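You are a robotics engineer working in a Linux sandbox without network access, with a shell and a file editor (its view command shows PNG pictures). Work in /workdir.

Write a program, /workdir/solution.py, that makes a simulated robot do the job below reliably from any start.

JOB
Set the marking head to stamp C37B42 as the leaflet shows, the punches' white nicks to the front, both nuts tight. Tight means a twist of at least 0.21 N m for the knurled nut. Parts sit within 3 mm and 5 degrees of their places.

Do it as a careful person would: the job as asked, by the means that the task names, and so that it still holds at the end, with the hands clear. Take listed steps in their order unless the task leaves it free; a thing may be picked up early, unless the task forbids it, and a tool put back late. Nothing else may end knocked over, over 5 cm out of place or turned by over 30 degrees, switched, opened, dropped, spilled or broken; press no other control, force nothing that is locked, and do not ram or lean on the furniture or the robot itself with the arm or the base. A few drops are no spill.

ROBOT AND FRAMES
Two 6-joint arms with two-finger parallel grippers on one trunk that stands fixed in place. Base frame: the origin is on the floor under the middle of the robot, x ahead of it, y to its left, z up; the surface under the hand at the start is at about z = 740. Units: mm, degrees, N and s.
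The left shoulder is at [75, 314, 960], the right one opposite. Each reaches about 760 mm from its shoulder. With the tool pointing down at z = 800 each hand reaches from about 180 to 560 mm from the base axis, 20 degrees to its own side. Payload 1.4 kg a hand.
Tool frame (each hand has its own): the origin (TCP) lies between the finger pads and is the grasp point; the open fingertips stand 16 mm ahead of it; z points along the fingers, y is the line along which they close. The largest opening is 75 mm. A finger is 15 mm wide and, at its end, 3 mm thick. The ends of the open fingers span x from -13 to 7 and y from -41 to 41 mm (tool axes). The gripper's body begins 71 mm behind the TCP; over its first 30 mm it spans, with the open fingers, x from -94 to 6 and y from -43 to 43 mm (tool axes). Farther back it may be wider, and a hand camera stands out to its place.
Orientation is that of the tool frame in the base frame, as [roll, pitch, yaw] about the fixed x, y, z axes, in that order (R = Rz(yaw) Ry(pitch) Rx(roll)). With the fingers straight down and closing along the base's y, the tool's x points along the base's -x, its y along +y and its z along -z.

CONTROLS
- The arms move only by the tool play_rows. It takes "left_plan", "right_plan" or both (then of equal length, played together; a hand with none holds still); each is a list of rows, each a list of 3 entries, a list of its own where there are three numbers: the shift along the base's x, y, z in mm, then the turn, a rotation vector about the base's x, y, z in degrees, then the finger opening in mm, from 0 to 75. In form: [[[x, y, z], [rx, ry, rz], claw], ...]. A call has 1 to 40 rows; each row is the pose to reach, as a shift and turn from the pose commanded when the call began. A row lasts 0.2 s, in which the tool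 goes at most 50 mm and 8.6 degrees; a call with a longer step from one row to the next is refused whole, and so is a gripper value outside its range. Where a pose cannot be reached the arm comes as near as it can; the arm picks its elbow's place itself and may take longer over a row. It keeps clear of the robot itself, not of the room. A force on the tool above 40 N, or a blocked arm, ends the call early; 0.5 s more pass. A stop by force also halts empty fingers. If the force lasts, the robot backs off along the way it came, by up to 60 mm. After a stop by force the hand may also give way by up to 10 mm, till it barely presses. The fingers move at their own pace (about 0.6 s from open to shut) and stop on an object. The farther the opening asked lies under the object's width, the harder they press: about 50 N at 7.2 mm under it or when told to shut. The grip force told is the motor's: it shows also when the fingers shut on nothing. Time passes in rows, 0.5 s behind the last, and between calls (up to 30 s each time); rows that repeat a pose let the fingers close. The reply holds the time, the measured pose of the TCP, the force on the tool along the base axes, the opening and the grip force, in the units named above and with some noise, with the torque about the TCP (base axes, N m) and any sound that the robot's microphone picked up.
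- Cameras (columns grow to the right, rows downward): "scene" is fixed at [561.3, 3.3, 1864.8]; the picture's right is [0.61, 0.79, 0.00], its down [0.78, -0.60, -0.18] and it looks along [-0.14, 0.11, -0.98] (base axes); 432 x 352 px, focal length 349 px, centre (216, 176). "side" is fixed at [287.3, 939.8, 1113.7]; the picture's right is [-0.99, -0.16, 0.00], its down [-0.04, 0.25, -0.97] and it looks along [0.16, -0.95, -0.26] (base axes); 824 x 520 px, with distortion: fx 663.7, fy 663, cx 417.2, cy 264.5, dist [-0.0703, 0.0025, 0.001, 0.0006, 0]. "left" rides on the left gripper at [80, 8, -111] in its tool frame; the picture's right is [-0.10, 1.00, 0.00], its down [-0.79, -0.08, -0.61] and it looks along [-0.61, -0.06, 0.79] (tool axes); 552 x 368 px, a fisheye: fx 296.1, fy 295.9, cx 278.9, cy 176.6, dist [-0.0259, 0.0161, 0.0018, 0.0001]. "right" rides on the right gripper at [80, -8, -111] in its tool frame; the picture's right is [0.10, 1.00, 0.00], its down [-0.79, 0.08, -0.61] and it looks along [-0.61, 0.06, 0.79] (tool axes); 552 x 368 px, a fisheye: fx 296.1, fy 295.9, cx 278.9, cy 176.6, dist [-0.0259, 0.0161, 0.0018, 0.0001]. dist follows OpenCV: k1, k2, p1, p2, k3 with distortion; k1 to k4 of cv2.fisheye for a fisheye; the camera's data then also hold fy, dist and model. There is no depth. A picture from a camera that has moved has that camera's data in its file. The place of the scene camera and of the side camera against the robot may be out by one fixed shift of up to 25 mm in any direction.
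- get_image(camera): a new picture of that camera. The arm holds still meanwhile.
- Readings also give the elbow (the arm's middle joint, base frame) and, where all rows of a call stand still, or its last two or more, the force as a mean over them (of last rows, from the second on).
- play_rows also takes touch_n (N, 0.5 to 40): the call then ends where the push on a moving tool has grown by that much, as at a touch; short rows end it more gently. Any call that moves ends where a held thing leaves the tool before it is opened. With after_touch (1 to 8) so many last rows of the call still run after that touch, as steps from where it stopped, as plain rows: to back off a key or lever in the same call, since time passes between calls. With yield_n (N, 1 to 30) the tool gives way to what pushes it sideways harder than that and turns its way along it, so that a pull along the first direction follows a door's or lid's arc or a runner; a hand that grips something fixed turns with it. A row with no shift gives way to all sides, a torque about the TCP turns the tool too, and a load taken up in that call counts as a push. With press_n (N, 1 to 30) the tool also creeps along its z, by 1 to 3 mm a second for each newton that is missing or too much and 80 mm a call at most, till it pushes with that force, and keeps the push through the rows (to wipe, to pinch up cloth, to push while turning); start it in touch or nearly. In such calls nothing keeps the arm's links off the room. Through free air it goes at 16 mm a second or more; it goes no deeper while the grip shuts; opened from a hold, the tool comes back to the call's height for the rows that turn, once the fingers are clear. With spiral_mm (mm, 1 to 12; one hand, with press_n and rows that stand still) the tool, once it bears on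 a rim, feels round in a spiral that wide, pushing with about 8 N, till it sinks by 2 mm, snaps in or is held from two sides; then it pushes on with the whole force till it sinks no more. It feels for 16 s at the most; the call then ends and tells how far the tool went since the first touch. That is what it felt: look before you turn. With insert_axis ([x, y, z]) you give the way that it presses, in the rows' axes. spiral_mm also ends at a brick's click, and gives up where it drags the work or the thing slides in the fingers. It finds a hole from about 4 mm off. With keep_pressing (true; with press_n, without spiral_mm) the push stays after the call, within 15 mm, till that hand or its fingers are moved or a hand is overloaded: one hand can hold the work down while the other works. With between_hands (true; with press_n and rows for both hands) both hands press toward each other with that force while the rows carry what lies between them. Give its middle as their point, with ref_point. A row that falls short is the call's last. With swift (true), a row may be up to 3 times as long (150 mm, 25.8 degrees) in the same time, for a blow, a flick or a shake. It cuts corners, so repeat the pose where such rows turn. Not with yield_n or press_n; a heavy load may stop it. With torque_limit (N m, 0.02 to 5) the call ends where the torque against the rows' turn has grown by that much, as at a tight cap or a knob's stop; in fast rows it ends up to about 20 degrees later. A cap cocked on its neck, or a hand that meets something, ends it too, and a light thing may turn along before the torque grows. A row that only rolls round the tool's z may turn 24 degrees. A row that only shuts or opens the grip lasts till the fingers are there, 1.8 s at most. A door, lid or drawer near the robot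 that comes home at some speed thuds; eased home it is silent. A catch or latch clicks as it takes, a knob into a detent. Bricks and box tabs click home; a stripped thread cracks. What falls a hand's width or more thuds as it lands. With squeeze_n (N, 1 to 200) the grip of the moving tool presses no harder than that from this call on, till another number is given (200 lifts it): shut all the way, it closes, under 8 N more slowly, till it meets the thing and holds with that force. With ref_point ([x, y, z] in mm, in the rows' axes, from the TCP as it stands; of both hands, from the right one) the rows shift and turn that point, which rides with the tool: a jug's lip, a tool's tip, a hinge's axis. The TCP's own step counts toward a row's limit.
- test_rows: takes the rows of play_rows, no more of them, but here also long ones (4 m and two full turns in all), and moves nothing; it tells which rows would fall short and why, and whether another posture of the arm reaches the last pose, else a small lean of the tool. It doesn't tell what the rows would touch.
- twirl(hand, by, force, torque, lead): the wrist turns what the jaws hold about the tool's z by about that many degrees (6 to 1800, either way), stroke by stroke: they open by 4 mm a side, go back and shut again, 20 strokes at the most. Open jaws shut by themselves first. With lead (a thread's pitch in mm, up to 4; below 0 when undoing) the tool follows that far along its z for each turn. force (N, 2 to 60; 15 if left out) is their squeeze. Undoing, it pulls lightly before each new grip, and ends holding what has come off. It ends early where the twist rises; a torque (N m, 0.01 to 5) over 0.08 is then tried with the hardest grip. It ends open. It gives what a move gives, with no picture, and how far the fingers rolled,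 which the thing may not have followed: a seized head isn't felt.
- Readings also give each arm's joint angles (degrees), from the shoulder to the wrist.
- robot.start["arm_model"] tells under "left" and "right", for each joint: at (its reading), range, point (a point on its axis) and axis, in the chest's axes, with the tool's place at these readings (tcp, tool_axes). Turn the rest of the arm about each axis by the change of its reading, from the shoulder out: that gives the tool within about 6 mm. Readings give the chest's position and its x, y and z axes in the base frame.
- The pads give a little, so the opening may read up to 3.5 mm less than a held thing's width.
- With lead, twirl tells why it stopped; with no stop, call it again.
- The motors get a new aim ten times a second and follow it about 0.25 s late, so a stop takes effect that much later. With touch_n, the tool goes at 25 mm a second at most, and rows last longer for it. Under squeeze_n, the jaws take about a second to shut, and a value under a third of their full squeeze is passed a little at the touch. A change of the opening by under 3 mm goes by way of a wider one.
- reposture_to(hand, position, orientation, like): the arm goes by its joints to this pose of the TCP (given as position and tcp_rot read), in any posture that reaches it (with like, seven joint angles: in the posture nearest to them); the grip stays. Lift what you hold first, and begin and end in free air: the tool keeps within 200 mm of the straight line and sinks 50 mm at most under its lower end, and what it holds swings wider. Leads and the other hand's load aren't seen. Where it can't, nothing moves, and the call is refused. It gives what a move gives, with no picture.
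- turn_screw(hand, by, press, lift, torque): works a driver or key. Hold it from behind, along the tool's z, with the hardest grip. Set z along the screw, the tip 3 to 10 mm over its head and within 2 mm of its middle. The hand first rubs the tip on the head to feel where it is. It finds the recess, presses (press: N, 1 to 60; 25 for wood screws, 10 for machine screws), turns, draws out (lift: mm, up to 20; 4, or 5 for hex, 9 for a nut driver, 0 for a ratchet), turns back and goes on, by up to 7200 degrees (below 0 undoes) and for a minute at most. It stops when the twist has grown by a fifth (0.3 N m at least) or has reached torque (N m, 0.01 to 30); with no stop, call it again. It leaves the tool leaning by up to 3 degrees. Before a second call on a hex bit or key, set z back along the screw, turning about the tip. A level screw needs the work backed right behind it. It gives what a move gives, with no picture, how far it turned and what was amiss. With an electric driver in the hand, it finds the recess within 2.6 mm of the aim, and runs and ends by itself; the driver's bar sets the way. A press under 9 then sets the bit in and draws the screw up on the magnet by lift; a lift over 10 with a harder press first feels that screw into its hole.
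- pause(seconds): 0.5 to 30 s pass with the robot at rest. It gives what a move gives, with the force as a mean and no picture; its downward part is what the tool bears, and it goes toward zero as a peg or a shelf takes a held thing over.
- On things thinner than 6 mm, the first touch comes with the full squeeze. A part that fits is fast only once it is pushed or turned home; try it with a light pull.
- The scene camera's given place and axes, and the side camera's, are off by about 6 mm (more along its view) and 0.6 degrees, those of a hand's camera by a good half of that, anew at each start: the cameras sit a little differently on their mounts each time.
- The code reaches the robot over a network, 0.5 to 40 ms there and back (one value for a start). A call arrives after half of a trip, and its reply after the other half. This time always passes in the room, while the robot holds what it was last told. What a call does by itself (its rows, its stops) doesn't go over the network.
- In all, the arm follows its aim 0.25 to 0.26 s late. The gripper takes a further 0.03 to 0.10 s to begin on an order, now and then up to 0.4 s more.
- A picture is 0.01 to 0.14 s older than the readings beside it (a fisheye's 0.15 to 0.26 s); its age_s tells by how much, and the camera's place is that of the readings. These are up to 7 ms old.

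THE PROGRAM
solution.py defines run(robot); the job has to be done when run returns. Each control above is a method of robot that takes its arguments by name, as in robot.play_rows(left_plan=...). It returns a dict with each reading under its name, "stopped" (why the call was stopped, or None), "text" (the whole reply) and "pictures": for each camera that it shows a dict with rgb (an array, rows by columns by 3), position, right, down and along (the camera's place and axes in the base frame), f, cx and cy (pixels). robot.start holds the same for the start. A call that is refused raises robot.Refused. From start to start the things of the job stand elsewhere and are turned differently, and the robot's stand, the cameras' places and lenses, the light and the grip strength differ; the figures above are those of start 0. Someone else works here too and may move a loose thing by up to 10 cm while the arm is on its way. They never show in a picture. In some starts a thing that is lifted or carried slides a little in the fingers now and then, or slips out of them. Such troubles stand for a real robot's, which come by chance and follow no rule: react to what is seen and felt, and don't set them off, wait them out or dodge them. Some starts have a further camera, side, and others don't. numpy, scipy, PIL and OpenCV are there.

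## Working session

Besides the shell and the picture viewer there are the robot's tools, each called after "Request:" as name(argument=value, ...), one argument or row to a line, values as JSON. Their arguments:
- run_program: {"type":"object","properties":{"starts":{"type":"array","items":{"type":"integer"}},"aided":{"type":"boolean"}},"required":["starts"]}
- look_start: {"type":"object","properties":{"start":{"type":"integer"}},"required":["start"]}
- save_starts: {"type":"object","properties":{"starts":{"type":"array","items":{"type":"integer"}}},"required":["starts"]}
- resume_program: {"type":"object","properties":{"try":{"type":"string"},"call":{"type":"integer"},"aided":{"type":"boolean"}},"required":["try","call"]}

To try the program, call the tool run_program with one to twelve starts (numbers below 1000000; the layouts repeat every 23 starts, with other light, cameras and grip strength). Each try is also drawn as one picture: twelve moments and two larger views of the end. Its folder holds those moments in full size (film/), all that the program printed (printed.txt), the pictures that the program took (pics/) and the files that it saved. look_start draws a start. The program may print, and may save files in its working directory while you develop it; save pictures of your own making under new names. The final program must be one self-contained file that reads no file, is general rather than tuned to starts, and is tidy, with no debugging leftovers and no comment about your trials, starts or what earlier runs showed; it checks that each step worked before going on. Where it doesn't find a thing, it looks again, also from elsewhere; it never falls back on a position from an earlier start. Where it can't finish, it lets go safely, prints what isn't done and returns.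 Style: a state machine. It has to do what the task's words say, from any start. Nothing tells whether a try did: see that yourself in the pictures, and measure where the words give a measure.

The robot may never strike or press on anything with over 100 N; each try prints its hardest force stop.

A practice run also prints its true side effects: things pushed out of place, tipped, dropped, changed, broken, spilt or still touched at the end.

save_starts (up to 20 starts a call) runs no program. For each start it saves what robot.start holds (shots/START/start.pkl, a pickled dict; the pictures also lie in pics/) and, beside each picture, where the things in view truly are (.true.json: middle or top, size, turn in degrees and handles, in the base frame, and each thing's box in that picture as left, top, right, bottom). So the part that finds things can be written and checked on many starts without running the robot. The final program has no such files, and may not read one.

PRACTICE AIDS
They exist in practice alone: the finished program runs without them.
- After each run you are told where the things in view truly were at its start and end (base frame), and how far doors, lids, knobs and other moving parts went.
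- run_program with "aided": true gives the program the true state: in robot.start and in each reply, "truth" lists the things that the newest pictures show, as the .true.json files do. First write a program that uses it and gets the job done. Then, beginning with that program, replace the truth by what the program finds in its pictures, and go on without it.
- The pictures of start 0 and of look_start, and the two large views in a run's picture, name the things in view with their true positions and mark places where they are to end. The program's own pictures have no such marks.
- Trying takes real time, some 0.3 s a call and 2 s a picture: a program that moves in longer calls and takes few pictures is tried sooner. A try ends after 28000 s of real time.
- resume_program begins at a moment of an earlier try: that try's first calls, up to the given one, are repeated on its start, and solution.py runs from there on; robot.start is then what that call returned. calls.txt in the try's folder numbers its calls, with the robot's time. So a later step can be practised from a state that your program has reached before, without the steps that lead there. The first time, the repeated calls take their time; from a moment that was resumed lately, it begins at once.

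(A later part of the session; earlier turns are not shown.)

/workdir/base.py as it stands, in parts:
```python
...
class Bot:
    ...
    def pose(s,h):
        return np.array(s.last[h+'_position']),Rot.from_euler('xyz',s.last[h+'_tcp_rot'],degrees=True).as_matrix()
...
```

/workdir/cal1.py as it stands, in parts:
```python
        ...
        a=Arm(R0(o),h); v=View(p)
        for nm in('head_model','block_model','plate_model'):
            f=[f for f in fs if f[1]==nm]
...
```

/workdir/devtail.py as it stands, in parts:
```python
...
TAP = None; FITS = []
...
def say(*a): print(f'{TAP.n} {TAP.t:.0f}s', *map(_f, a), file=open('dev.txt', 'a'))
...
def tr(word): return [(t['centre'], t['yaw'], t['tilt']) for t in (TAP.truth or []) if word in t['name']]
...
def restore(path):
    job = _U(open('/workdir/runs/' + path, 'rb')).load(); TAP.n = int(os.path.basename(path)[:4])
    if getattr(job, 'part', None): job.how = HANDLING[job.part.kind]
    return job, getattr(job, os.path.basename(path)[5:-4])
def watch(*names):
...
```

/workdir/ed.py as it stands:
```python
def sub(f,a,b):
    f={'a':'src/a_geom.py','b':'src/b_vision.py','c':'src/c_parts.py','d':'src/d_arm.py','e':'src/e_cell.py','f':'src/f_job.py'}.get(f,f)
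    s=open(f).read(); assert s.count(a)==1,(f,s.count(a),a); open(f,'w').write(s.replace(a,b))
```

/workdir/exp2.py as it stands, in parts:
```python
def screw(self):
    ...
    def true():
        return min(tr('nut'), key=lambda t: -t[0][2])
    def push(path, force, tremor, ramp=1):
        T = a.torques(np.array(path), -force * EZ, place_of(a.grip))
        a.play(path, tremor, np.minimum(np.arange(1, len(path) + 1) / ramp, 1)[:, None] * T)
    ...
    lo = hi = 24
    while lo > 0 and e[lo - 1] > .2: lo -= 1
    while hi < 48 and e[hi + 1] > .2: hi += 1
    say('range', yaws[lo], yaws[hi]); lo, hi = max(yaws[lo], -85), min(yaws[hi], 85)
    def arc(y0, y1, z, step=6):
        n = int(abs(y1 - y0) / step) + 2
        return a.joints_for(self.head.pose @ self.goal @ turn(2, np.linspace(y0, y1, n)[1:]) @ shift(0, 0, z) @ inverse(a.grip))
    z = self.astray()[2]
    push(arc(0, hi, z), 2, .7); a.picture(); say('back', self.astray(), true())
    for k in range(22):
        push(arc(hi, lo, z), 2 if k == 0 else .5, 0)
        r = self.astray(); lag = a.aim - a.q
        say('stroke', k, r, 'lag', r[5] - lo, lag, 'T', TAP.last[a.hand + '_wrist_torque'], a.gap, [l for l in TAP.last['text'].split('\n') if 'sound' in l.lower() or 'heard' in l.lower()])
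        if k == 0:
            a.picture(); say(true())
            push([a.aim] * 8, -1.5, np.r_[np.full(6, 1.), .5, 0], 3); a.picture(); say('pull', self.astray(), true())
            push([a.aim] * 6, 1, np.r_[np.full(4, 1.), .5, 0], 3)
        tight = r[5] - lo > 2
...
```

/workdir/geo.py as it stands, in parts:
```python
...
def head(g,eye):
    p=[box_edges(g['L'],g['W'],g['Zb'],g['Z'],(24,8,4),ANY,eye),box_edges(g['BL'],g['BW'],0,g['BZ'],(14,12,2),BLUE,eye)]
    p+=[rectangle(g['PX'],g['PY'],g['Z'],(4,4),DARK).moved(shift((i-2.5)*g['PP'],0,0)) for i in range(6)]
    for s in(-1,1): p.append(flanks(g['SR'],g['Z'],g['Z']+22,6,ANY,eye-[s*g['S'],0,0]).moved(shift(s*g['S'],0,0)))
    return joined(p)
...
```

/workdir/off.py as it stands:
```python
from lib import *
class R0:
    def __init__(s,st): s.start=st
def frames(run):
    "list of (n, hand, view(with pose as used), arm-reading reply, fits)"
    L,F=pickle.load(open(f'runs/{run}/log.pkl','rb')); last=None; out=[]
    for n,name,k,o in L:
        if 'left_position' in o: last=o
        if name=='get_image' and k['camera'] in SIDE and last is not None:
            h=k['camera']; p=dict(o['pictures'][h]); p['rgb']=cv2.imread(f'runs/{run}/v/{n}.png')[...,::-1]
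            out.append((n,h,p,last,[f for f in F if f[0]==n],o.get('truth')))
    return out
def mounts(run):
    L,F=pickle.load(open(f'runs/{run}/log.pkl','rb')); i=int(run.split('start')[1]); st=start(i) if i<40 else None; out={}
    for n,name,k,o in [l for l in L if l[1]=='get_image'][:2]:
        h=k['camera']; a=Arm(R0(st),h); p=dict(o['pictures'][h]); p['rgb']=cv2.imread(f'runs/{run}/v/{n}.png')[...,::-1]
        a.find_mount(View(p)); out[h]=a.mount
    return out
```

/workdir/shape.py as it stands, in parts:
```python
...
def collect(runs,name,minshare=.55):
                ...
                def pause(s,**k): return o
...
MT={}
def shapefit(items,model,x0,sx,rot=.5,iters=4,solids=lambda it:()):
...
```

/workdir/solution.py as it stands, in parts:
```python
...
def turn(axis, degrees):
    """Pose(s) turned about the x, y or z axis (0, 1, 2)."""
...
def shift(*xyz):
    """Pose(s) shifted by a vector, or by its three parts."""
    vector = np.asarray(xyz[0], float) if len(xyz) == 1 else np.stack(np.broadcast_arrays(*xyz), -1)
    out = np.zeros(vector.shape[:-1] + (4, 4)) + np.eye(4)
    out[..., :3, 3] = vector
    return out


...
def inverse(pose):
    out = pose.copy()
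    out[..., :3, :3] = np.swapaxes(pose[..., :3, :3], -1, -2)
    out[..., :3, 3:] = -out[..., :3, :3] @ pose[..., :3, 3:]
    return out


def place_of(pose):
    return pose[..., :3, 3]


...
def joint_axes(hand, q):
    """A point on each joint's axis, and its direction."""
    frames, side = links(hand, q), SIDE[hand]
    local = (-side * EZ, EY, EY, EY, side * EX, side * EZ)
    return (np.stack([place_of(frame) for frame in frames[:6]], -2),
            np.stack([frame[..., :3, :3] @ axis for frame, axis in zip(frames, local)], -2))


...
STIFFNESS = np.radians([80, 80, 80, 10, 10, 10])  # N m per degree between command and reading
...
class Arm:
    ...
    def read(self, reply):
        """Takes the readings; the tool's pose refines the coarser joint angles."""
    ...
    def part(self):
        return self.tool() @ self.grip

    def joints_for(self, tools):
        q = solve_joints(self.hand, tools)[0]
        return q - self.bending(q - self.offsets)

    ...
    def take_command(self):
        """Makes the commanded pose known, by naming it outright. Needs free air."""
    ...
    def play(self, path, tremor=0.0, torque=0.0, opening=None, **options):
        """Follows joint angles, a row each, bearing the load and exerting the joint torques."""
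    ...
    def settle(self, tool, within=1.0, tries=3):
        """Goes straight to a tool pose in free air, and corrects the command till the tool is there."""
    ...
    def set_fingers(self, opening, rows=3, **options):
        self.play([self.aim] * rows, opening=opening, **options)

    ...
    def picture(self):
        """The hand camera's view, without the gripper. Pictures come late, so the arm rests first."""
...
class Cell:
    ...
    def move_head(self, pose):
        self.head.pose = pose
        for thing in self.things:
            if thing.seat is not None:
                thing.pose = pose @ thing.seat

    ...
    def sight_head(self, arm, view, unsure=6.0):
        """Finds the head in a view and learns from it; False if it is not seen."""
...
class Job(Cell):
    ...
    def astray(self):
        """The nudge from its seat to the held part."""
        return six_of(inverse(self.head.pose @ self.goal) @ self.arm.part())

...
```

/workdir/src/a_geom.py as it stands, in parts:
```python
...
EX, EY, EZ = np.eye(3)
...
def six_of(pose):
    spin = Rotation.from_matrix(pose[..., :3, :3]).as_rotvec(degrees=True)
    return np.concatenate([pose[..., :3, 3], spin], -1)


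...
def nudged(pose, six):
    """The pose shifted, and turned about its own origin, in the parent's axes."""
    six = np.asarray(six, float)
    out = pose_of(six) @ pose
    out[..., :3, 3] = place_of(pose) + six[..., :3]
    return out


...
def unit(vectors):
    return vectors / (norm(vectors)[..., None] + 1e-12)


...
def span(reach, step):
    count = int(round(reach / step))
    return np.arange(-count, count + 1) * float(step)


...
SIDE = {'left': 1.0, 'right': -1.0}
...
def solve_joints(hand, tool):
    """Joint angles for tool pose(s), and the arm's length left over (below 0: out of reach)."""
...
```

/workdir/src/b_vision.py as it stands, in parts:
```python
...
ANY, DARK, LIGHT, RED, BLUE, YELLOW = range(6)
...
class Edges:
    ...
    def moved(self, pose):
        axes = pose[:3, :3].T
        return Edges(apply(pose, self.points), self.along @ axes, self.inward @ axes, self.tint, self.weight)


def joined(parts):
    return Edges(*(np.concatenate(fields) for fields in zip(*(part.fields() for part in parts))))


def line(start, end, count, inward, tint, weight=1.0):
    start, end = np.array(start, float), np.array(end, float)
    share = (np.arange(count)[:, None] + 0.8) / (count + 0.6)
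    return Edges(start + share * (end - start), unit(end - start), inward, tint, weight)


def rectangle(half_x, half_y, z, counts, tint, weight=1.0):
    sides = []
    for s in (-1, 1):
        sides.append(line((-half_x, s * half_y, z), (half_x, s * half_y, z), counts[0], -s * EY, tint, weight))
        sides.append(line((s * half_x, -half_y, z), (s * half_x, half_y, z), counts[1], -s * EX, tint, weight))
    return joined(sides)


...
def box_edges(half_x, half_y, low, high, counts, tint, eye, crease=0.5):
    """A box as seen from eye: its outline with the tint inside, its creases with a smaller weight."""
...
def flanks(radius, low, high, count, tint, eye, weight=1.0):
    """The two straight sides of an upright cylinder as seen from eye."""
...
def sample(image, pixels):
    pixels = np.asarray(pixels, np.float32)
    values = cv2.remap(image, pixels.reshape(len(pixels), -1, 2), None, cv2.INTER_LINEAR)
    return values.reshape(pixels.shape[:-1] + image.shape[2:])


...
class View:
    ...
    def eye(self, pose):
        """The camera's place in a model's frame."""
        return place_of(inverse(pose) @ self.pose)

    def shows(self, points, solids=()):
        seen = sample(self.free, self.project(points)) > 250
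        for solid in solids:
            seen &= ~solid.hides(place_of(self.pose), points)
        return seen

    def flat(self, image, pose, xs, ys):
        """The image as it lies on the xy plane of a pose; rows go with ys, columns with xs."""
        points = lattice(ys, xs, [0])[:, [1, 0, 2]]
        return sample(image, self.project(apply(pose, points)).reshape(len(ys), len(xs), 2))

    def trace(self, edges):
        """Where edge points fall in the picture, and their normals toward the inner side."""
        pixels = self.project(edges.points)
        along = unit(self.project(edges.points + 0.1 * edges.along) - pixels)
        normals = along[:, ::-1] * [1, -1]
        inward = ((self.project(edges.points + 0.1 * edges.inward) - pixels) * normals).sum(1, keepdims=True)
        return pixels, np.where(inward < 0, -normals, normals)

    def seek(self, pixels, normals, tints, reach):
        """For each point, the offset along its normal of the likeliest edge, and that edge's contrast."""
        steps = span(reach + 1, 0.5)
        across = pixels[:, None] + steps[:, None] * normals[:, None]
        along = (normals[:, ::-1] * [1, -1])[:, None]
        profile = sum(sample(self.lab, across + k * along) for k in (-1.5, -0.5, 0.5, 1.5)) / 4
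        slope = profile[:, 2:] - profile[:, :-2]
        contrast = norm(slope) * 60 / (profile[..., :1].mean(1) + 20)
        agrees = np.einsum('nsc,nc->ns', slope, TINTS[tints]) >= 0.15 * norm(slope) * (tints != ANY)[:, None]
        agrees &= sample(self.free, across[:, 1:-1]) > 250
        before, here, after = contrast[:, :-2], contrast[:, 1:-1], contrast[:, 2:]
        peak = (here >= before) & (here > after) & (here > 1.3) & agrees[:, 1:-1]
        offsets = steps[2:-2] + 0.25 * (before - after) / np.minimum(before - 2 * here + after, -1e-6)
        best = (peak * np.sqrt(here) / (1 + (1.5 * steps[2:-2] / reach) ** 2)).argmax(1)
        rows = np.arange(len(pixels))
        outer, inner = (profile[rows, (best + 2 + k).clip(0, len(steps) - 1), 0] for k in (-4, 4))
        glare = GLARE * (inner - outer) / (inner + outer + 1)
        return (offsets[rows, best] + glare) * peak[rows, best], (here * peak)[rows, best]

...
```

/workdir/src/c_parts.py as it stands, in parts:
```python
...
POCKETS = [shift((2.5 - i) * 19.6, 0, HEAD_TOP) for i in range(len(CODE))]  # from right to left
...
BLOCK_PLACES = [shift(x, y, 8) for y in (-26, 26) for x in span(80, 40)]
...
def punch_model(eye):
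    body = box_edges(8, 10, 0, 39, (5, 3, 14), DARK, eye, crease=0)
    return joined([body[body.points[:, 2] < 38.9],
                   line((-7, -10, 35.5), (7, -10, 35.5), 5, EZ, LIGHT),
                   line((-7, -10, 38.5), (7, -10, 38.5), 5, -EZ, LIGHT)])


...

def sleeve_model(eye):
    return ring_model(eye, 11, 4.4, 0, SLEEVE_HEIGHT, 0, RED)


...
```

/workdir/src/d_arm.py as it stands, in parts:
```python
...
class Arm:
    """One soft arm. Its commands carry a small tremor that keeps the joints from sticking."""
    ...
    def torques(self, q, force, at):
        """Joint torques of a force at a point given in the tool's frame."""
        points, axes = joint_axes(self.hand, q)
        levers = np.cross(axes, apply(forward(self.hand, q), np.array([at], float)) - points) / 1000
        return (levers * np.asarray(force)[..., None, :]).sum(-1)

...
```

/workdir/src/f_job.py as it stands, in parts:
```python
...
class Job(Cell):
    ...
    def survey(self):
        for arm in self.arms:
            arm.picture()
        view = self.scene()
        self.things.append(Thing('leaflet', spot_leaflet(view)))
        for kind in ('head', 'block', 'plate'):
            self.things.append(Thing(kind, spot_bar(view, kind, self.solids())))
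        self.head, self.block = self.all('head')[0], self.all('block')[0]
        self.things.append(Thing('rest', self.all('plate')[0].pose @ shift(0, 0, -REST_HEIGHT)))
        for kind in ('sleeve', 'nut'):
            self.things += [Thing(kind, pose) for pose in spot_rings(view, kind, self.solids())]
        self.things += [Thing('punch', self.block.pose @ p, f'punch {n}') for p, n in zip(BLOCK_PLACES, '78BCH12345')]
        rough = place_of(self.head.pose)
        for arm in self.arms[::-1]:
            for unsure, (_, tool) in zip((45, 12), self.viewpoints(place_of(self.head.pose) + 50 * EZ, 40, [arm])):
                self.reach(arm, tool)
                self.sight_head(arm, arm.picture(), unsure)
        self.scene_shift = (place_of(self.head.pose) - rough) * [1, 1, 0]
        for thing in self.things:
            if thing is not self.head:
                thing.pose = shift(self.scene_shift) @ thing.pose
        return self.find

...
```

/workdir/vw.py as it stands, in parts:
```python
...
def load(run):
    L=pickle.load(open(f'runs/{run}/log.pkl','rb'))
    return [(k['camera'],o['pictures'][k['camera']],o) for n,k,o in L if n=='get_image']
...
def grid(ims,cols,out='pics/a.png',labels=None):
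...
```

View /workdir/runs/013_start11/film.png

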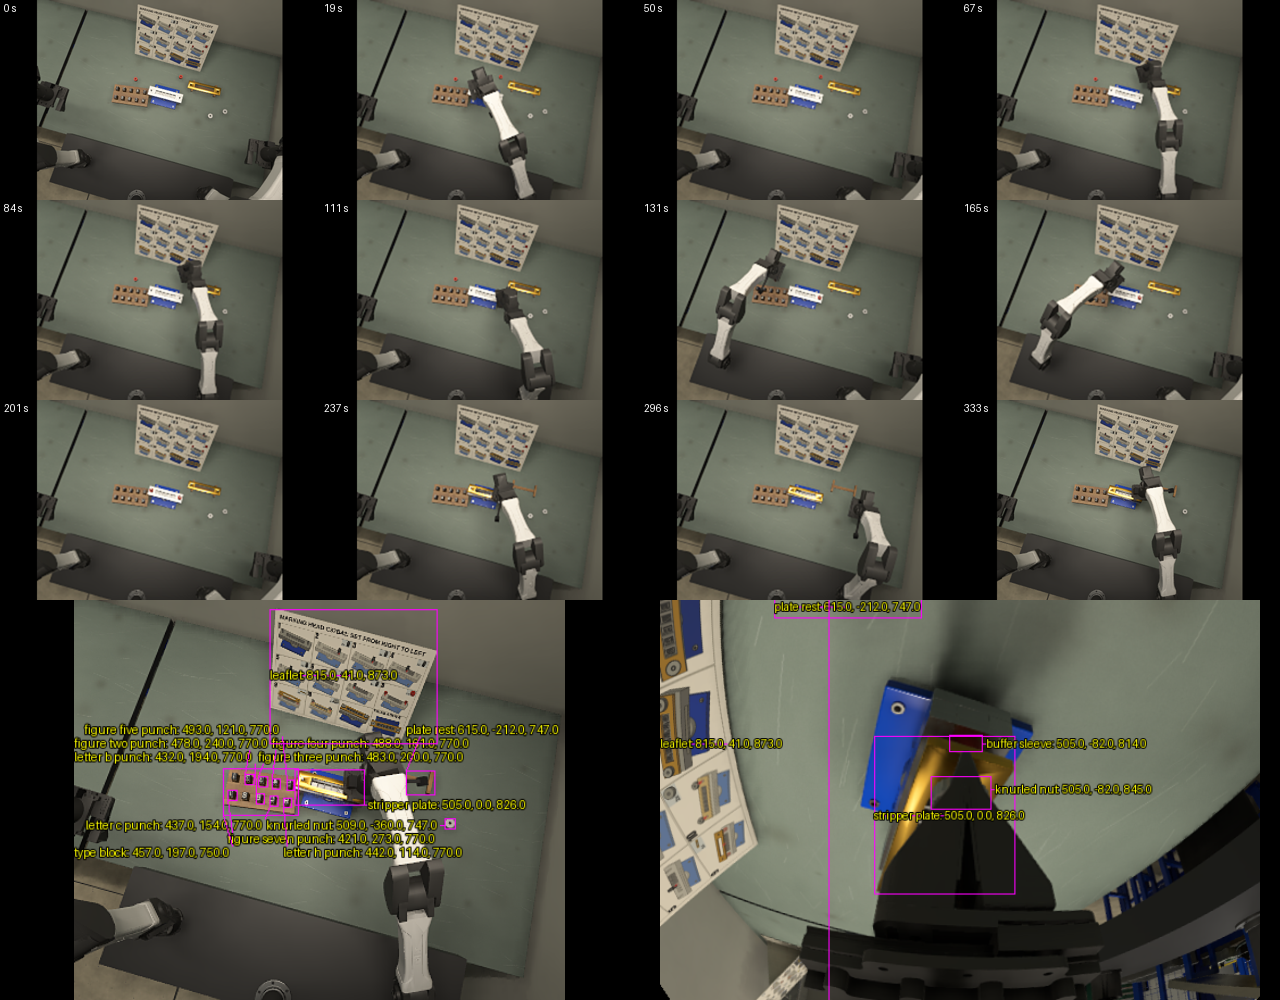

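```bash
cd /workdir && python - <<'E'
from ed import *
sub('exp2.py',"    push(arc(0, hi, z), 2, .7); a.picture(); say('back', self.astray(), true())\n","""    for y in np.arange(0, hi, 17):
        push(arc(y, y + 17, z), 2, 0); a.picture(); say('back', self.astray(), a.gap, a.aim - a.q, true())
""")
E
cat src/*.py devtail.py exp2.py > solution.py; python -c "import solution"
```

```text
(no output)
```

Request:
resume_program(
  try="012_start11",
  call=179,
  aided=true,
)

```text
start 11: the program ran to its end; ended at 579 s after 106 calls; force stops 0; side effects: head nut is still touched; picture: runs/014_start11/film.png
truly, at the start (base frame, mm): letter c punch middle [437.0, 154.0, 770.0], turned -83.0 degrees; figure three punch middle [483.0, 200.0, 770.0], turned -83.0 degrees; figure seven punch middle [421.0, 273.0, 770.0], turned -83.0 degrees; letter b punch middle [432.0, 194.0, 770.0], turned -83.0 degrees; figure four punch middle [488.0, 161.0, 770.0], turned -83.0 degrees; figure two punch middle [478.0, 240.0, 770.0], turned -83.0 degrees; stripper plate middle [615.0, -212.0, 758.0], turned -89.0 degrees; buffer sleeve middle [562.0, 199.0, 748.0], turned -125.0 degrees; buffer sleeve middle [649.0, -60.0, 748.0], turned 54.0 degrees; knurled nut middle [462.0, -282.0, 747.0], turned -4.0 degrees; knurled nut middle [509.0, -360.0, 747.0], turned 77.0 degrees; figure one punch middle [473.0, 280.0, 770.0], turned -83.0 degrees; figure eight punch middle [426.0, 233.0, 770.0], turned -83.0 degrees; type block middle [457.0, 197.0, 750.0], turned -83.0 degrees
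truly, at the end (base frame, mm): letter c punch middle [437.0, 154.0, 770.0], turned -83.0 degrees; figure three punch middle [483.0, 200.0, 770.0], turned -83.0 degrees; figure seven punch middle [421.0, 273.0, 770.0], turned -83.0 degrees; letter b punch middle [432.0, 194.0, 770.0], turned -83.0 degrees; figure four punch middle [488.0, 161.0, 770.0], turned -83.0 degrees; figure two punch middle [478.0, 240.0, 770.0], turned -83.0 degrees; stripper plate middle [505.0, 0.0, 826.0], turned -90.0 degrees; buffer sleeve middle [505.0, 82.0, 814.0], turned -145.0 degrees; knurled nut middle [505.0, -82.0, 837.0], turned 5.0 degrees; knurled nut middle [509.0, -360.0, 747.0], turned 77.0 degrees; plate rest middle [615.0, -212.0, 747.0], turned -89.0 degrees; figure five punch middle [493.0, 121.0, 770.0], turned -83.0 degrees; letter h punch middle [442.0, 114.0, 770.0], turned -83.0 degrees; type block middle [457.0, 197.0, 750.0], turned -83.0 degrees; leaflet middle [815.0, 41.0, 873.0], turned -91.0 degrees; figure eight punch middle [426.0, 233.0, 770.0], turned -83.0 degrees
CRASH
```

```bash
cd /workdir && grep -v '^  ' runs/014*/dev.txt
```

```text
185 329s press [0.76 -0.12 7.0 -0.41 0.05 -0.13] [[505.0 -82.0 845.0] 23.0 0]
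185 329s range -110.0 105.0
188 331s back [1.4 -3.1 6.8 -0.7 -0.17 16.1] 27.1 [0.06 0.04 -0.07 -0.54 -0.5 -0.73] [[505.0 -82.0 845.0] 26.0 0]
191 334s back [-0.21 -2.5 6.9 -0.49 0.71 26.8] 27.7 [0.16 0.3 -0.58 0.69 -1.0 -7.1] [[505.0 -82.0 845.0] 27.0 0]
194 336s back [4.2 -5.0 7.1 -1.4 -0.03 46.3] 28.8 [0.26 0.21 -0.34 -0.13 -1.3 -4.4] [[505.0 -82.0 845.0] 26.0 0]
197 338s back [8.5 -4.1 7.1 -1.4 -0.82 64.7] 26.9 [0.48 0.55 -0.95 0.51 -1.6 -2.7] [[505.0 -82.0 845.0] 26.0 0]
200 340s back [9.5 -2.8 7.0 -1.4 -0.51 79.3] 26.9 [0.68 0.48 -0.86 1.2 -1.3 -5.2] [[505.0 -82.0 845.0] 27.0 0]
201 346s stroke 0 [-9.9 0.1 6.4 -0.66 1.1 -83.6] lag 1.4 [-0.72 0.39 -0.85 0.82 1.2 0.64] T [-0.26 0.35 0.15] 26.9 []
203 347s [[505.0 -82.0 844.0] -134.0 0]
206 350s pull [-9.7 0.71 7.5 -0.91 1.2 -84.3] [[505.0 -82.0 844.0] -135.0 0]
211 360s   nut [0.9 84] 0.9 82 7.7 [2.2 -0.01 10.5] [[505.0 -82.0 844.0] -136.0 0]
213 369s stroke 1 [1.5 -0.77 11.2 -0 0.36 -84.7] lag 0.35 [0.29 0.69 -0.45 0.15 0.28 0.65] T [0.02 -0.1 0.09] 27.3 []
217 378s   nut [0.93 88] 0.92 82 7.3 [-0.86 0.68 9.9] [[505.0 -82.0 844.0] 58.0 0]
219 387s stroke 2 [2.2 0.06 10.3 0.4 0.12 -84.7] lag 0.32 [0.2 0.6 -0.42 0.33 -0.13 0.54] T [0.07 -0.06 0.15] 28.3 []
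223 395s   nut [0.94 85] 0.93 82 6.6 [0.43 0.46 7.6] [[505.0 -82.0 843.0] -115.0 0]
225 404s stroke 3 [1.5 -0.45 8.7 0.31 0.2 -84.5] lag 0.47 [0.17 0.75 -0.89 0.67 -0.02 0.66] T [0.01 0.02 0.09] 29.2 []
229 413s   nut [0.96 88] 0.93 82 6.0 [-0.09 1.0 14.1] [[505.0 -82.0 843.0] 75.0 0]
231 422s stroke 4 [0.98 -0.1 9.1 -0.04 0.01 -84.8] lag 0.2 [0.13 0.1 0.52 -0.54 0.04 0.34] T [0.1 -0.06 0.07] 29.0 []
235 430s   nut [0.92 87] 0.92 82 5.5 [0.31 2.6 14.8] [[505.0 -82.0 842.0] -90.0 0]
237 439s stroke 5 [0.7 0.55 11.7 0.34 0.25 -84.6] lag 0.42 [0.07 0.59 0.32 -0.38 -0.01 0.51] T [0.03 0.03 0.12] 27.3 []
241 448s   nut [0.93 86] 0.91 82 4.7 [-0.57 1.2 8.4] [[505.0 -82.0 841.0] 103.0 0]
243 457s stroke 6 [1.7 0.49 8.2 0.43 0.06 -84.7] lag 0.3 [0.12 0.46 -0.06 0.07 -0.2 0.44] T [0.02 0 0.03] 28.3 []
247 465s   nut [0.94 87] 0.9 82 4.4 [0.16 2.1 12.8] [[505.0 -82.0 841.0] -69.0 0]
249 474s stroke 7 [1.3 0.67 9.9 0.65 0.2 -84.7] lag 0.32 [0.06 0.79 -0.2 0.1 -0.22 0.39] T [0.05 -0.03 0.16] 29.2 []
253 483s   nut [0.95 84] 0.92 82 3.6 [0.01 0.33 4.8] [[505.0 -82.0 840.0] 121.0 0]
255 492s stroke 8 [1.4 0.2 7.2 0.03 0.12 -84.6] lag 0.4 [0.2 0.21 0.44 -0.38 0.09 0.61] T [0.09 -0.14 0.09] 27.3 []
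259 500s   nut [0.95 87] 0.9 82 3.2 [-0.14 -0.39 8.1] [[505.0 -82.0 840.0] -32.0 0]
261 509s stroke 9 [1.7 0.45 7.1 0.28 0.22 -84.7] lag 0.31 [0.2 0.48 0 0.01 0.01 0.53] T [-0.04 0.03 0.07] 28.1 []
265 518s   nut [0.91 85] 0.94 82 2.5 [-0.86 0.56 3.5] [[505.0 -82.0 839.0] 153.0 0]
267 527s stroke 10 [1.2 -0.04 1.9 0.11 0.08 -84.7] lag 0.25 [0.14 0.21 -0.51 0.54 0 0.41] T [0.06 -0.11 0.09] 29.2 []
271 535s   nut [0.94 84] 0.88 82 1.9 [-0.23 2.1 6.4] [[505.0 -82.0 839.0] -16.0 0]
273 545s stroke 11 [1.1 0.16 5.6 0.4 0.07 -84.7] lag 0.31 [0.05 0.55 -0.17 0.05 -0.18 0.38] T [0.12 -0.12 0.07] 29.2 []
277 553s   nut [0.96 84] 0.88 82 1.4 [0.11 0.44 5.4] [[505.0 -82.0 838.0] 177.0 0]
279 562s stroke 12 [1.1 0.2 4.4 0.59 -0.12 -83.9] lag 1.1 [-0.04 0.64 -0.51 0.5 -0.39 1.1] T [0.11 0.01 0.19] 27.3 []
283 570s   nut [0.97 85] 0.9 82 0.86 [-0.78 -0.27 4.1] [[505.0 -82.0 837.0] 14.0 0]
285 579s CRASH   File "solution.py", line 1361, in dev
<run_path>.Trouble: the right arm stopped: stopped in row 27 (right hand): the held thing left the tool; the commanded pose is now the measured one

285 579s real 179 cpu 2 pics 21
```

```bash
cd /workdir && cat > exp2.py <<'E'
def dev(robot):
    self, state = restore('012_start11/st/0179_screw.pkl')
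    L = pickle.load(open('/workdir/runs/014_start11/log.pkl', 'rb'))[0]
    a = self.arm; a.held = None; a.weight = 0; a.opening = 46; a.read(robot.pause(seconds=.5)); a.aim = a.q; a.effort *= 0; a.lead *= 0; a.command_known = False; a.take_command()
    a.grip = inverse(self.grasp); self.part.seat = self.goal @ shift(0, 0, 1); self.move_head(self.head.pose)
    self.sight_head(a, a.picture())
    true = lambda: min(tr('nut'), key=lambda t: -t[0][2])
    at = lambda y: self.head.pose @ self.goal @ turn(2, y) @ shift(0, 0, 1) @ self.grasp
    a.settle(at(85)); a.set_fingers(0, 5, squeeze_n=60)
    a.play(a.joints_for(at(np.linspace(80, -55, 22))))
    a.set_fingers(46); a.play(a.joints_for(at(np.linspace(-50, 35, 14)))); a.settle(at(35)); a.set_fingers(0, 5)
    for y in np.arange(32, -50, -3):
        a.play([a.joints_for(at(y))]); T = TAP.last['right_wrist_torque']; tx = [l for l in TAP.last['text'].split('\n') if not l.startswith(('left', 'right', 'chest', 'time'))]
        a.picture(); tq = (a.aim - a.q) * STIFFNESS; p, ax = joint_axes(a.hand, a.q)
        J = np.hstack([np.cross(ax, place_of(a.part()) - p) / 1000, ax])
        say(y, self.astray()[[0, 1, 2]], 'lag', self.astray()[5] - y, 'wrench', np.linalg.solve(J, tq), 'T', T[2], a.gap, true()[1], tx)
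E
cat src/*.py devtail.py exp2.py > solution.py; python -c "import solution"
```

```text
(no output)
```

Request:
resume_program(
  try="014_start11",
  call=277,
  aided=true,
)

```text
start 11: the program ran to its end; ended at 553 s after 0 calls; force stops 0; side effects: none; picture: runs/015_start11/film.png
truly, at the start (base frame, mm): letter c punch middle [437.0, 154.0, 770.0], turned -83.0 degrees; figure three punch middle [483.0, 200.0, 770.0], turned -83.0 degrees; figure seven punch middle [421.0, 273.0, 770.0], turned -83.0 degrees; letter b punch middle [432.0, 194.0, 770.0], turned -83.0 degrees; figure four punch middle [488.0, 161.0, 770.0], turned -83.0 degrees; figure two punch middle [478.0, 240.0, 770.0], turned -83.0 degrees; stripper plate middle [615.0, -212.0, 758.0], turned -89.0 degrees; buffer sleeve middle [562.0, 199.0, 748.0], turned -125.0 degrees; buffer sleeve middle [649.0, -60.0, 748.0], turned 54.0 degrees; knurled nut middle [462.0, -282.0, 747.0], turned -4.0 degrees; knurled nut middle [509.0, -360.0, 747.0], turned 77.0 degrees; figure one punch middle [473.0, 280.0, 770.0], turned -83.0 degrees; figure eight punch middle [426.0, 233.0, 770.0], turned -83.0 degrees; type block middle [457.0, 197.0, 750.0], turned -83.0 degrees
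truly, at the end (base frame, mm): letter c punch middle [437.0, 154.0, 770.0], turned -83.0 degrees; figure three punch middle [483.0, 200.0, 770.0], turned -83.0 degrees; figure seven punch middle [421.0, 273.0, 770.0], turned -83.0 degrees; letter b punch middle [432.0, 194.0, 770.0], turned -83.0 degrees; figure four punch middle [488.0, 161.0, 770.0], turned -83.0 degrees; figure two punch middle [478.0, 240.0, 770.0], turned -83.0 degrees; stripper plate middle [505.0, 0.0, 826.0], turned -90.0 degrees; buffer sleeve middle [505.0, 82.0, 814.0], turned -145.0 degrees; buffer sleeve middle [505.0, -82.0, 814.0], turned 45.0 degrees; knurled nut middle [505.0, -82.0, 838.0], turned 177.0 degrees; knurled nut middle [509.0, -360.0, 747.0], turned 77.0 degrees; plate rest middle [615.0, -212.0, 747.0], turned -89.0 degrees; figure five punch middle [493.0, 121.0, 770.0], turned -83.0 degrees; letter h punch middle [442.0, 114.0, 770.0], turned -83.0 degrees; type block middle [457.0, 197.0, 750.0], turned -83.0 degrees; leaflet middle [815.0, 41.0, 873.0], turned -91.0 degrees
CRASH
```

```bash
cd /workdir && grep -v '^  ' runs/015*/dev.txt
```

```text
179 0s CRASH Traceback (most recent call last):
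AttributeError: 'Job' object has no attribute 'screw'

179 0s real 0 cpu 0 pics 0
```

```bash
cd /workdir && sed -i 's/getattr(job, os.path.basename(path)\[5:-4\])/getattr(job, os.path.basename(path)[5:-4], None)/' devtail.py && cat src/*.py devtail.py exp2.py > solution.py; python -c "import solution"
```

```text
(no output)
```

Request:
resume_program(
  try="014_start11",
  call=277,
  aided=true,
)

```text
start 11: the program ran to its end; ended at 627 s after 98 calls; force stops 0; side effects: head nut is still touched; picture: runs/016_start11/film.png
truly, at the start (base frame, mm): letter c punch middle [437.0, 154.0, 770.0], turned -83.0 degrees; figure three punch middle [483.0, 200.0, 770.0], turned -83.0 degrees; figure seven punch middle [421.0, 273.0, 770.0], turned -83.0 degrees; letter b punch middle [432.0, 194.0, 770.0], turned -83.0 degrees; figure four punch middle [488.0, 161.0, 770.0], turned -83.0 degrees; figure two punch middle [478.0, 240.0, 770.0], turned -83.0 degrees; stripper plate middle [615.0, -212.0, 758.0], turned -89.0 degrees; buffer sleeve middle [562.0, 199.0, 748.0], turned -125.0 degrees; buffer sleeve middle [649.0, -60.0, 748.0], turned 54.0 degrees; knurled nut middle [462.0, -282.0, 747.0], turned -4.0 degrees; knurled nut middle [509.0, -360.0, 747.0], turned 77.0 degrees; figure one punch middle [473.0, 280.0, 770.0], turned -83.0 degrees; figure eight punch middle [426.0, 233.0, 770.0], turned -83.0 degrees; type block middle [457.0, 197.0, 750.0], turned -83.0 degrees
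truly, at the end (base frame, mm): letter c punch middle [437.0, 154.0, 770.0], turned -83.0 degrees; figure three punch middle [483.0, 200.0, 770.0], turned -83.0 degrees; figure seven punch middle [421.0, 273.0, 770.0], turned -83.0 degrees; letter b punch middle [432.0, 194.0, 770.0], turned -83.0 degrees; figure four punch middle [488.0, 161.0, 770.0], turned -83.0 degrees; figure two punch middle [478.0, 240.0, 770.0], turned -83.0 degrees; stripper plate middle [505.0, 0.0, 826.0], turned -90.0 degrees; buffer sleeve middle [505.0, 82.0, 814.0], turned -145.0 degrees; knurled nut middle [505.0, -82.0, 837.0], turned -24.0 degrees; knurled nut middle [509.0, -360.0, 747.0], turned 77.0 degrees; plate rest middle [615.0, -212.0, 747.0], turned -89.0 degrees; figure five punch middle [493.0, 121.0, 770.0], turned -83.0 degrees; letter h punch middle [442.0, 114.0, 770.0], turned -83.0 degrees; type block middle [457.0, 197.0, 750.0], turned -83.0 degrees; leaflet middle [815.0, 41.0, 873.0], turned -91.0 degrees; figure eight punch middle [426.0, 233.0, 770.0], turned -83.0 degrees
```

```bash
cd /workdir && grep -v '^  ' runs/016*/dev.txt
```

```text
196 580s 32 [0.17 0.16 0.83] lag 0.26 wrench [-7.8 -3.2 -1.9 0.96 -2.1 -0.19] T 0.13 27.1 41.0 []
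199 582s 29 [0.4 0.31 0.81] lag 0.51 wrench [-4.1 -1.3 -0.9 0.43 -1.1 -0.17] T 0.13 27.1 38.0 []
202 584s 26 [0.63 0.18 0.73] lag 0.68 wrench [-8.2 -2.9 -1.9 0.91 -2.2 -0.27] T 0.06 27.1 35.0 []
205 585s 23 [0.64 0.26 0.7] lag 0.76 wrench [-12.1 -4.6 -2.9 1.4 -3.3 -0.33] T 0.05 27.1 32.0 []
208 587s 20 [0.78 0.16 0.68] lag 0.56 wrench [-11.3 -4.3 -2.7 1.3 -3.1 -0.27] T 0.1 27.1 29.0 []
211 589s 17 [0.36 0.5 0.8] lag 0.65 wrench [-10.6 -4.2 -2.5 1.2 -2.9 -0.25] T 0.16 27.1 26.0 []
214 591s 14 [0.29 0.31 0.81] lag 0.77 wrench [-13.5 -5.5 -3.3 1.6 -3.7 -0.28] T 0.12 27.1 23.0 []
217 592s 11 [0.43 0.39 0.86] lag 0.8 wrench [-8.8 -3.4 -2.1 1.0 -2.4 -0.23] T 0.18 27.1 20.0 []
220 594s 8 [0.48 0.26 0.8] lag 1.1 wrench [-10.4 -4.0 -2.5 1.2 -2.9 -0.27] T 0.17 27.1 17.0 []
223 596s 5 [0.53 0.4 0.86] lag 1.1 wrench [-9.0 -3.5 -2.1 1.1 -2.5 -0.25] T 0.25 27.1 14.0 []
226 598s 2 [0.48 -0.05 0.71] lag 1.6 wrench [-8.8 -3.1 -2.0 0.97 -2.4 -0.32] T 0.24 27.1 12.0 []
229 599s -1 [0.35 0.03 0.64] lag 1.5 wrench [-8.9 -3.4 -2.0 1.0 -2.4 -0.29] T 0.35 27.1 9.0 []
232 601s -4 [0.73 0.14 0.87] lag 1.7 wrench [-9.5 -3.2 -2.2 1.0 -2.6 -0.33] T 0.36 27.1 6.0 []
235 603s -7 [0.76 0.14 0.8] lag 2.1 wrench [-9.0 -3.0 -2.1 0.94 -2.5 -0.39] T 0.38 27.1 4.0 []
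238 605s -10 [0.86 0.14 1.0] lag 2.5 wrench [-9.4 -3.0 -2.2 0.97 -2.5 -0.44] T 0.47 27.1 1.0 []
241 606s -13 [1.1 0.13 0.92] lag 2.9 wrench [-7.9 -2.1 -1.8 0.73 -2.1 -0.51] T 0.57 27.1 -2.0 []
244 608s -16 [0.99 0.15 0.95] lag 3.5 wrench [-6.4 -1.3 -1.4 0.53 -1.7 -0.59] T 0.6 27.1 -4.0 []
247 610s -19 [1.1 0.24 0.8] lag 3.7 wrench [-4.6 -0.48 -0.8 0.31 -1.2 -0.63] T 0.72 27.1 -7.0 []
250 612s -22 [1.3 0.27 0.82] lag 4.2 wrench [-2.2 0.89 -0.13 -0.04 -0.44 -0.73] T 0.86 27.1 -9.0 []
253 613s -25 [1.7 0.15 0.73] lag 4.5 wrench [0.96 2.7 0.75 -0.51 0.47 -0.83] T 0.85 27.1 -11.0 []
256 615s -28 [1.6 0.09 0.78] lag 4.9 wrench [4.2 4.1 1.6 -0.89 1.4 -0.92] T 0.9 27.1 -14.0 []
259 617s -31 [1.7 0.07 0.75] lag 5.3 wrench [2.8 3.6 1.3 -0.7 1.0 -0.99] T 0.96 27.1 -16.0 []
262 618s -34 [2.4 0.08 0.74] lag 6.0 wrench [3.9 4.7 1.7 -0.96 1.4 -1.1] T 1.0 27.1 -18.0 []
265 620s -37 [2.7 0.49 0.47] lag 6.2 wrench [7.4 6.6 2.8 -1.5 2.4 -1.3] T 1.1 27.3 -19.0 []
268 622s -40 [2.8 0.53 0.73] lag 6.4 wrench [11.8 8.8 3.9 -2.0 3.7 -1.4] T 1.3 27.5 -21.0 []
271 624s -43 [2.8 0.54 0.85] lag 6.5 wrench [12.8 9.4 4.1 -2.2 4.0 -1.5] T 1.2 27.5 -23.0 []
274 626s -46 [2.9 1.1 0.77] lag 6.0 wrench [10.1 7.8 3.5 -1.8 3.2 -1.3] T 1.2 27.9 -24.0 []
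277 627s -49 [3.1 1.5 1.0] lag 5.2 wrench [11.3 8.0 3.7 -1.8 3.6 -1.3] T 0.99 28.3 -24.0 []
277 627s real 100 cpu 1 pics 29
```

```bash
cd /workdir && cat > t.py <<'E'
from shape import *
runs=['010_start1','010_start5']
for r in runs: MT[r]=mounts(r)
def pm(eye,x):
    body=box_edges(x[2],10,0,39,(5,3,14),DARK,eye,crease=0)
    return joined([body[body.points[:,2]<38.9],line((-7,-10,x[0]),(7,-10,x[0]),5,EZ,LIGHT),line((-7,-10,x[1]),(7,-10,x[1]),5,-EZ,LIGHT)])
for r in runs:
  I=[i for i in collect([r],'punch_model') if i[4]<17][::2];P0=[i[3] for i in I]
  x,_=shapefit(I,pm,[35.5,38.5,8],[1,1,.001],rot=.05,iters=2)
  for i,p in zip(I,P0): print(i[0],i[1],six_of(inverse(p)@i[3]))
# payload weights
for run in ('010_start1','010_start5','012_start8','012_start11'):
    L,F=pickle.load(open(f'runs/{run}/log.pkl','rb')); C={}; D={}
    for n,name,k,o in L:
        if name=='reposture_to':
            T=shift(k['position']);T[:3,:3]=Rotation.from_euler('xyz',k['orientation'],degrees=True).as_matrix();C[k['hand']]=T
        if name=='play_rows':
            h='left' if 'left_plan' in k else 'right'
            if h not in C: continue
            P=nudged(C[h],np.array([r[0]+r[1] for r in k[h+'_plan']]));C[h]=P[-1]
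            Q=solve_joints(h,P)[0]; a=Arm(R0(o),h)
            if len(Q)>=7 and abs(abs(Q[-2,1]-Q[-1,1])-.4)<.01 and abs(abs(Q[-3,1]-Q[-1,1])-.64)<.01 and abs(abs(Q[-7,1]-Q[-1,1])-1.76)<.01:
                kind='none' if k[h+'_plan'][-1][2]>0 else min([(16,'punch'),(21,'sleeve'),(29,'nut'),(39,'plate')],key=lambda w:abs(w[0]-a.gap))[1]
                u=a.torques(a.q,EZ,(0,-78*0+(78.4 if kind=='plate' else 0),16))/STIFFNESS; d=Q[-1]-a.q;w=np.array([1,.3,.15,.4,1,1])
                D.setdefault(kind,[]).append(np.r_[(u*d*w).sum()/(u*u*w).sum(),d,o[h+'_finger_force']])
    for k,d in D.items(): print(run,k,len(d),np.median(d,0))
E
python t.py
```

```text
[35.27 38.24  8.  ] rms 0.189355180245775
[35.22 38.17  8.  ] rms 0.17936555734833226
010_start1 47 [ 0.07  0.81 -0.25  0.   -0.    0.  ]
010_start1 77 [ 0.14  0.85 -0.37 -0.   -0.    0.  ]
010_start1 87 [-0.01 -0.24  0.43 -0.   -0.   -0.  ]
010_start1 117 [ 0.03  0.36  0.1  -0.   -0.    0.  ]
010_start1 145 [ 0.03  0.36 -0.02  0.   -0.    0.  ]
010_start1 175 [ 0.25  2.54 -2.17  0.    0.   -0.  ]
010_start1 204 [ 0.06  0.62 -0.31  0.    0.    0.  ]
[34.8  37.35  8.  ] rms 0.2013883403389951
[34.77 37.31  8.  ] rms 0.18854822568938284
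010_start5 45 [ 0.02 -0.77  0.97 -0.    0.   -0.  ]
010_start5 72 [-0.03 -1.84  0.97 -0.    0.   -0.  ]
010_start5 100 [-0.09 -1.98  1.34  0.   -0.   -0.  ]
010_start5 129 [-0.07 -1.78  1.5   0.   -0.   -0.  ]
010_start5 159 [-0.05 -1.17  1.32  0.    0.    0.  ]
010_start5 188 [-0.04 -1.29  1.47  0.   -0.   -0.  ]
010_start5 198 [-0.37 -4.04  3.15 -0.    0.    0.  ]
010_start1 none 35 [ 0.15  0.02 -0.03 -0.09  0.05  0.03  0.06  0.1 ]
010_start1 punch 42 [ 0.96  0.   -0.45 -0.64 -0.04  0.11  0.07 59.1 ]
010_start5 none 27 [ 0.14 -0.05 -0.03 -0.12 -0.1   0.03  0.    0.1 ]
010_start5 punch 42 [ 1.16 -0.05 -0.54 -0.34 -0.57  0.27 -0.   60.  ]
012_start8 none 28 [ 0.23 -0.   -0.12  0.04 -0.07  0.04  0.09  0.1 ]
012_start8 sleeve 14 [ 0.22 -0.03 -0.22  0.01 -0.04  0.   -0.01 52.05]
012_start8 plate 8 [ 4.7  -0.03 -1.78 -1.18 -3.55 -0.58  1.23 51.95]
012_start8 nut 34 [ 1.29  0.04 -0.47 -0.09 -0.27  0.01  0.06 52.05]
012_start11 none 30 [ 0.35 -0.01 -0.11 -0.08 -0.12  0.01  0.03  0.1 ]
012_start11 sleeve 17 [ 0.21 -0.03 -0.15 -0.22  0.02  0.03  0.08 60.  ]
012_start11 plate 9 [ 3.92 -0.01 -1.78 -0.92 -2.58 -1.22  0.91 60.  ]
012_start11 nut 35 [ 0.71 -0.07 -0.38 -0.26 -0.14 -0.04 -0.05 60.  ]
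```

```bash
cd /workdir && cat > t.py <<'E'
from shape import *
import shape,lib
runs=['010_start1','010_start5','012_start8','012_start11']
for r in runs: MT[r]=mounts(r)
def refine(v,px,nm,off,g):
    lin=cv2.GaussianBlur((v.rgb/np.float32(255))**g,(0,0),.6)
    steps=span(2.5,.5);across=px[:,None]+(off[:,None]+steps)[...,None]*nm[:,None];along=(nm[:,::-1]*[1,-1])[:,None]
    pr=sum(sample(lin,across+k*along) for k in(-1.5,-.5,.5,1.5))
    sl=pr[:,2:]-pr[:,:-2];c=np.einsum('nsc,nc->ns',sl,unit(sl[:,4]))
    w=np.maximum(c-.55*c[:,2:7].max(1,keepdims=True),0)
    return off+(w@steps[1:-1])/(w.sum(1)+1e-12)
for r in runs:
    for name,E0 in (('head_model',joined([rectangle(8.4,10.4,0,(0,4),DARK).moved(p) for p in POCKETS[3:]])),('punch_model',punch_model(np.array([0,-99,99]))[-10:]),('sleeve_model',None)):
        I=[i for i in collect([r],name) if (name=='head_model' and i[1]<110) or (name=='punch_model' and i[4]<17) or (name=='sleeve_model' and 27<i[4]<32)]
        for h in SIDE:
          R=[]
          for i in I:
            v,P=i[2],i[3]
            if (v.pose[1,3]>P[1,3]-5)!=(h=='left'): continue
            E=(E0 if E0 is not None else flanks(11,0,16,8,RED,v.eye(P))).moved(P);E=E[v.shows(E.points)]
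            if len(E)<10: continue
            px,nm=v.trace(E);off,c=v.seek(px,nm,E.tint,2);s=(nm@nm[0]>0)
            m=lambda o:(np.median(o[s])+np.median(o[~s]))/2
            R.append([m(off)]+[m(refine(v,px,nm,off,g)) for g in(1,1.6,2.2,2.8)])
          if R: print(r,name,h,len(R),np.nanmedian(R,0),np.nanstd(R,0))
E
python t.py 2>&1 | grep -v Warn
```

```text
010_start1 head_model left 2 [ 0.06  0.27  0.07 -0.07 -0.2 ] [0.02 0.01 0.03 0.06 0.06]
010_start1 head_model right 9 [ 0.09  0.31  0.05 -0.15 -0.31] [0.11 0.1  0.06 0.06 0.06]
010_start5 head_model left 4 [-0.22  0.04 -0.12 -0.29 -0.39] [0.07 0.08 0.1  0.12 0.13]
010_start5 head_model right 8 [-0.13  0.12 -0.04 -0.19 -0.28] [0.12 0.11 0.08 0.07 0.06]
012_start8 head_model left 8 [-0.21  0.05 -0.1  -0.25 -0.35] [0.15 0.15 0.15 0.15 0.14]
012_start8 head_model right 1 [-0.03  0.27  0.09 -0.08 -0.18] [0. 0. 0. 0. 0.]
012_start8 sleeve_model left 3 [0.25 0.37 0.19 0.08 0.02] [0.05 0.11 0.25 0.35 0.43]
012_start11 head_model left 7 [-0.06  0.31  0.12 -0.05 -0.16] [0.1  0.15 0.12 0.12 0.12]
012_start11 head_model right 5 [0.29 0.58 0.45 0.32 0.26] [0.24 0.23 0.27 0.3  0.33]
012_start11 sleeve_model left 1 [ 0.09  0.17 -0.06 -0.22 -0.32] [0. 0. 0. 0. 0.]
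012_start11 sleeve_model right 1 [ 0.13  0.31  0.07 -0.09 -0.18] [0. 0. 0. 0. 0.]
```

```bash
cd /workdir && cat > t.py <<'E'
from shape import *
runs=['010_start1','010_start5']
for r in runs: MT[r]=mounts(r)
ims=[]
for r in runs:
  I=collect([r],'block_model')
  for i in (I[0],I[3]):
    v,P=i[2],i[3]
    for pl in BLOCK_PLACES:
        ims.append(up(v.flat(v.rgb,P@pl@shift(0,-10,28)@turn(0,90),span(10,.25),-span(10,.25)),1.5))
for ch in '78BCH12345':
    c=np.zeros((160,160),np.uint8);cv2.putText(c,ch,(20,130),cv2.FONT_HERSHEY_SIMPLEX,4,255,20)
    x,y,w,h=cv2.boundingRect(c);t=np.pad(cv2.resize(c[y:y+h,x:x+w],(40,48),interpolation=cv2.INTER_AREA),((16,17),(20,21)))
    ims.append(up(t,1.5))
grid(ims,10)
E
python t.py
```

```text
(no output)
```

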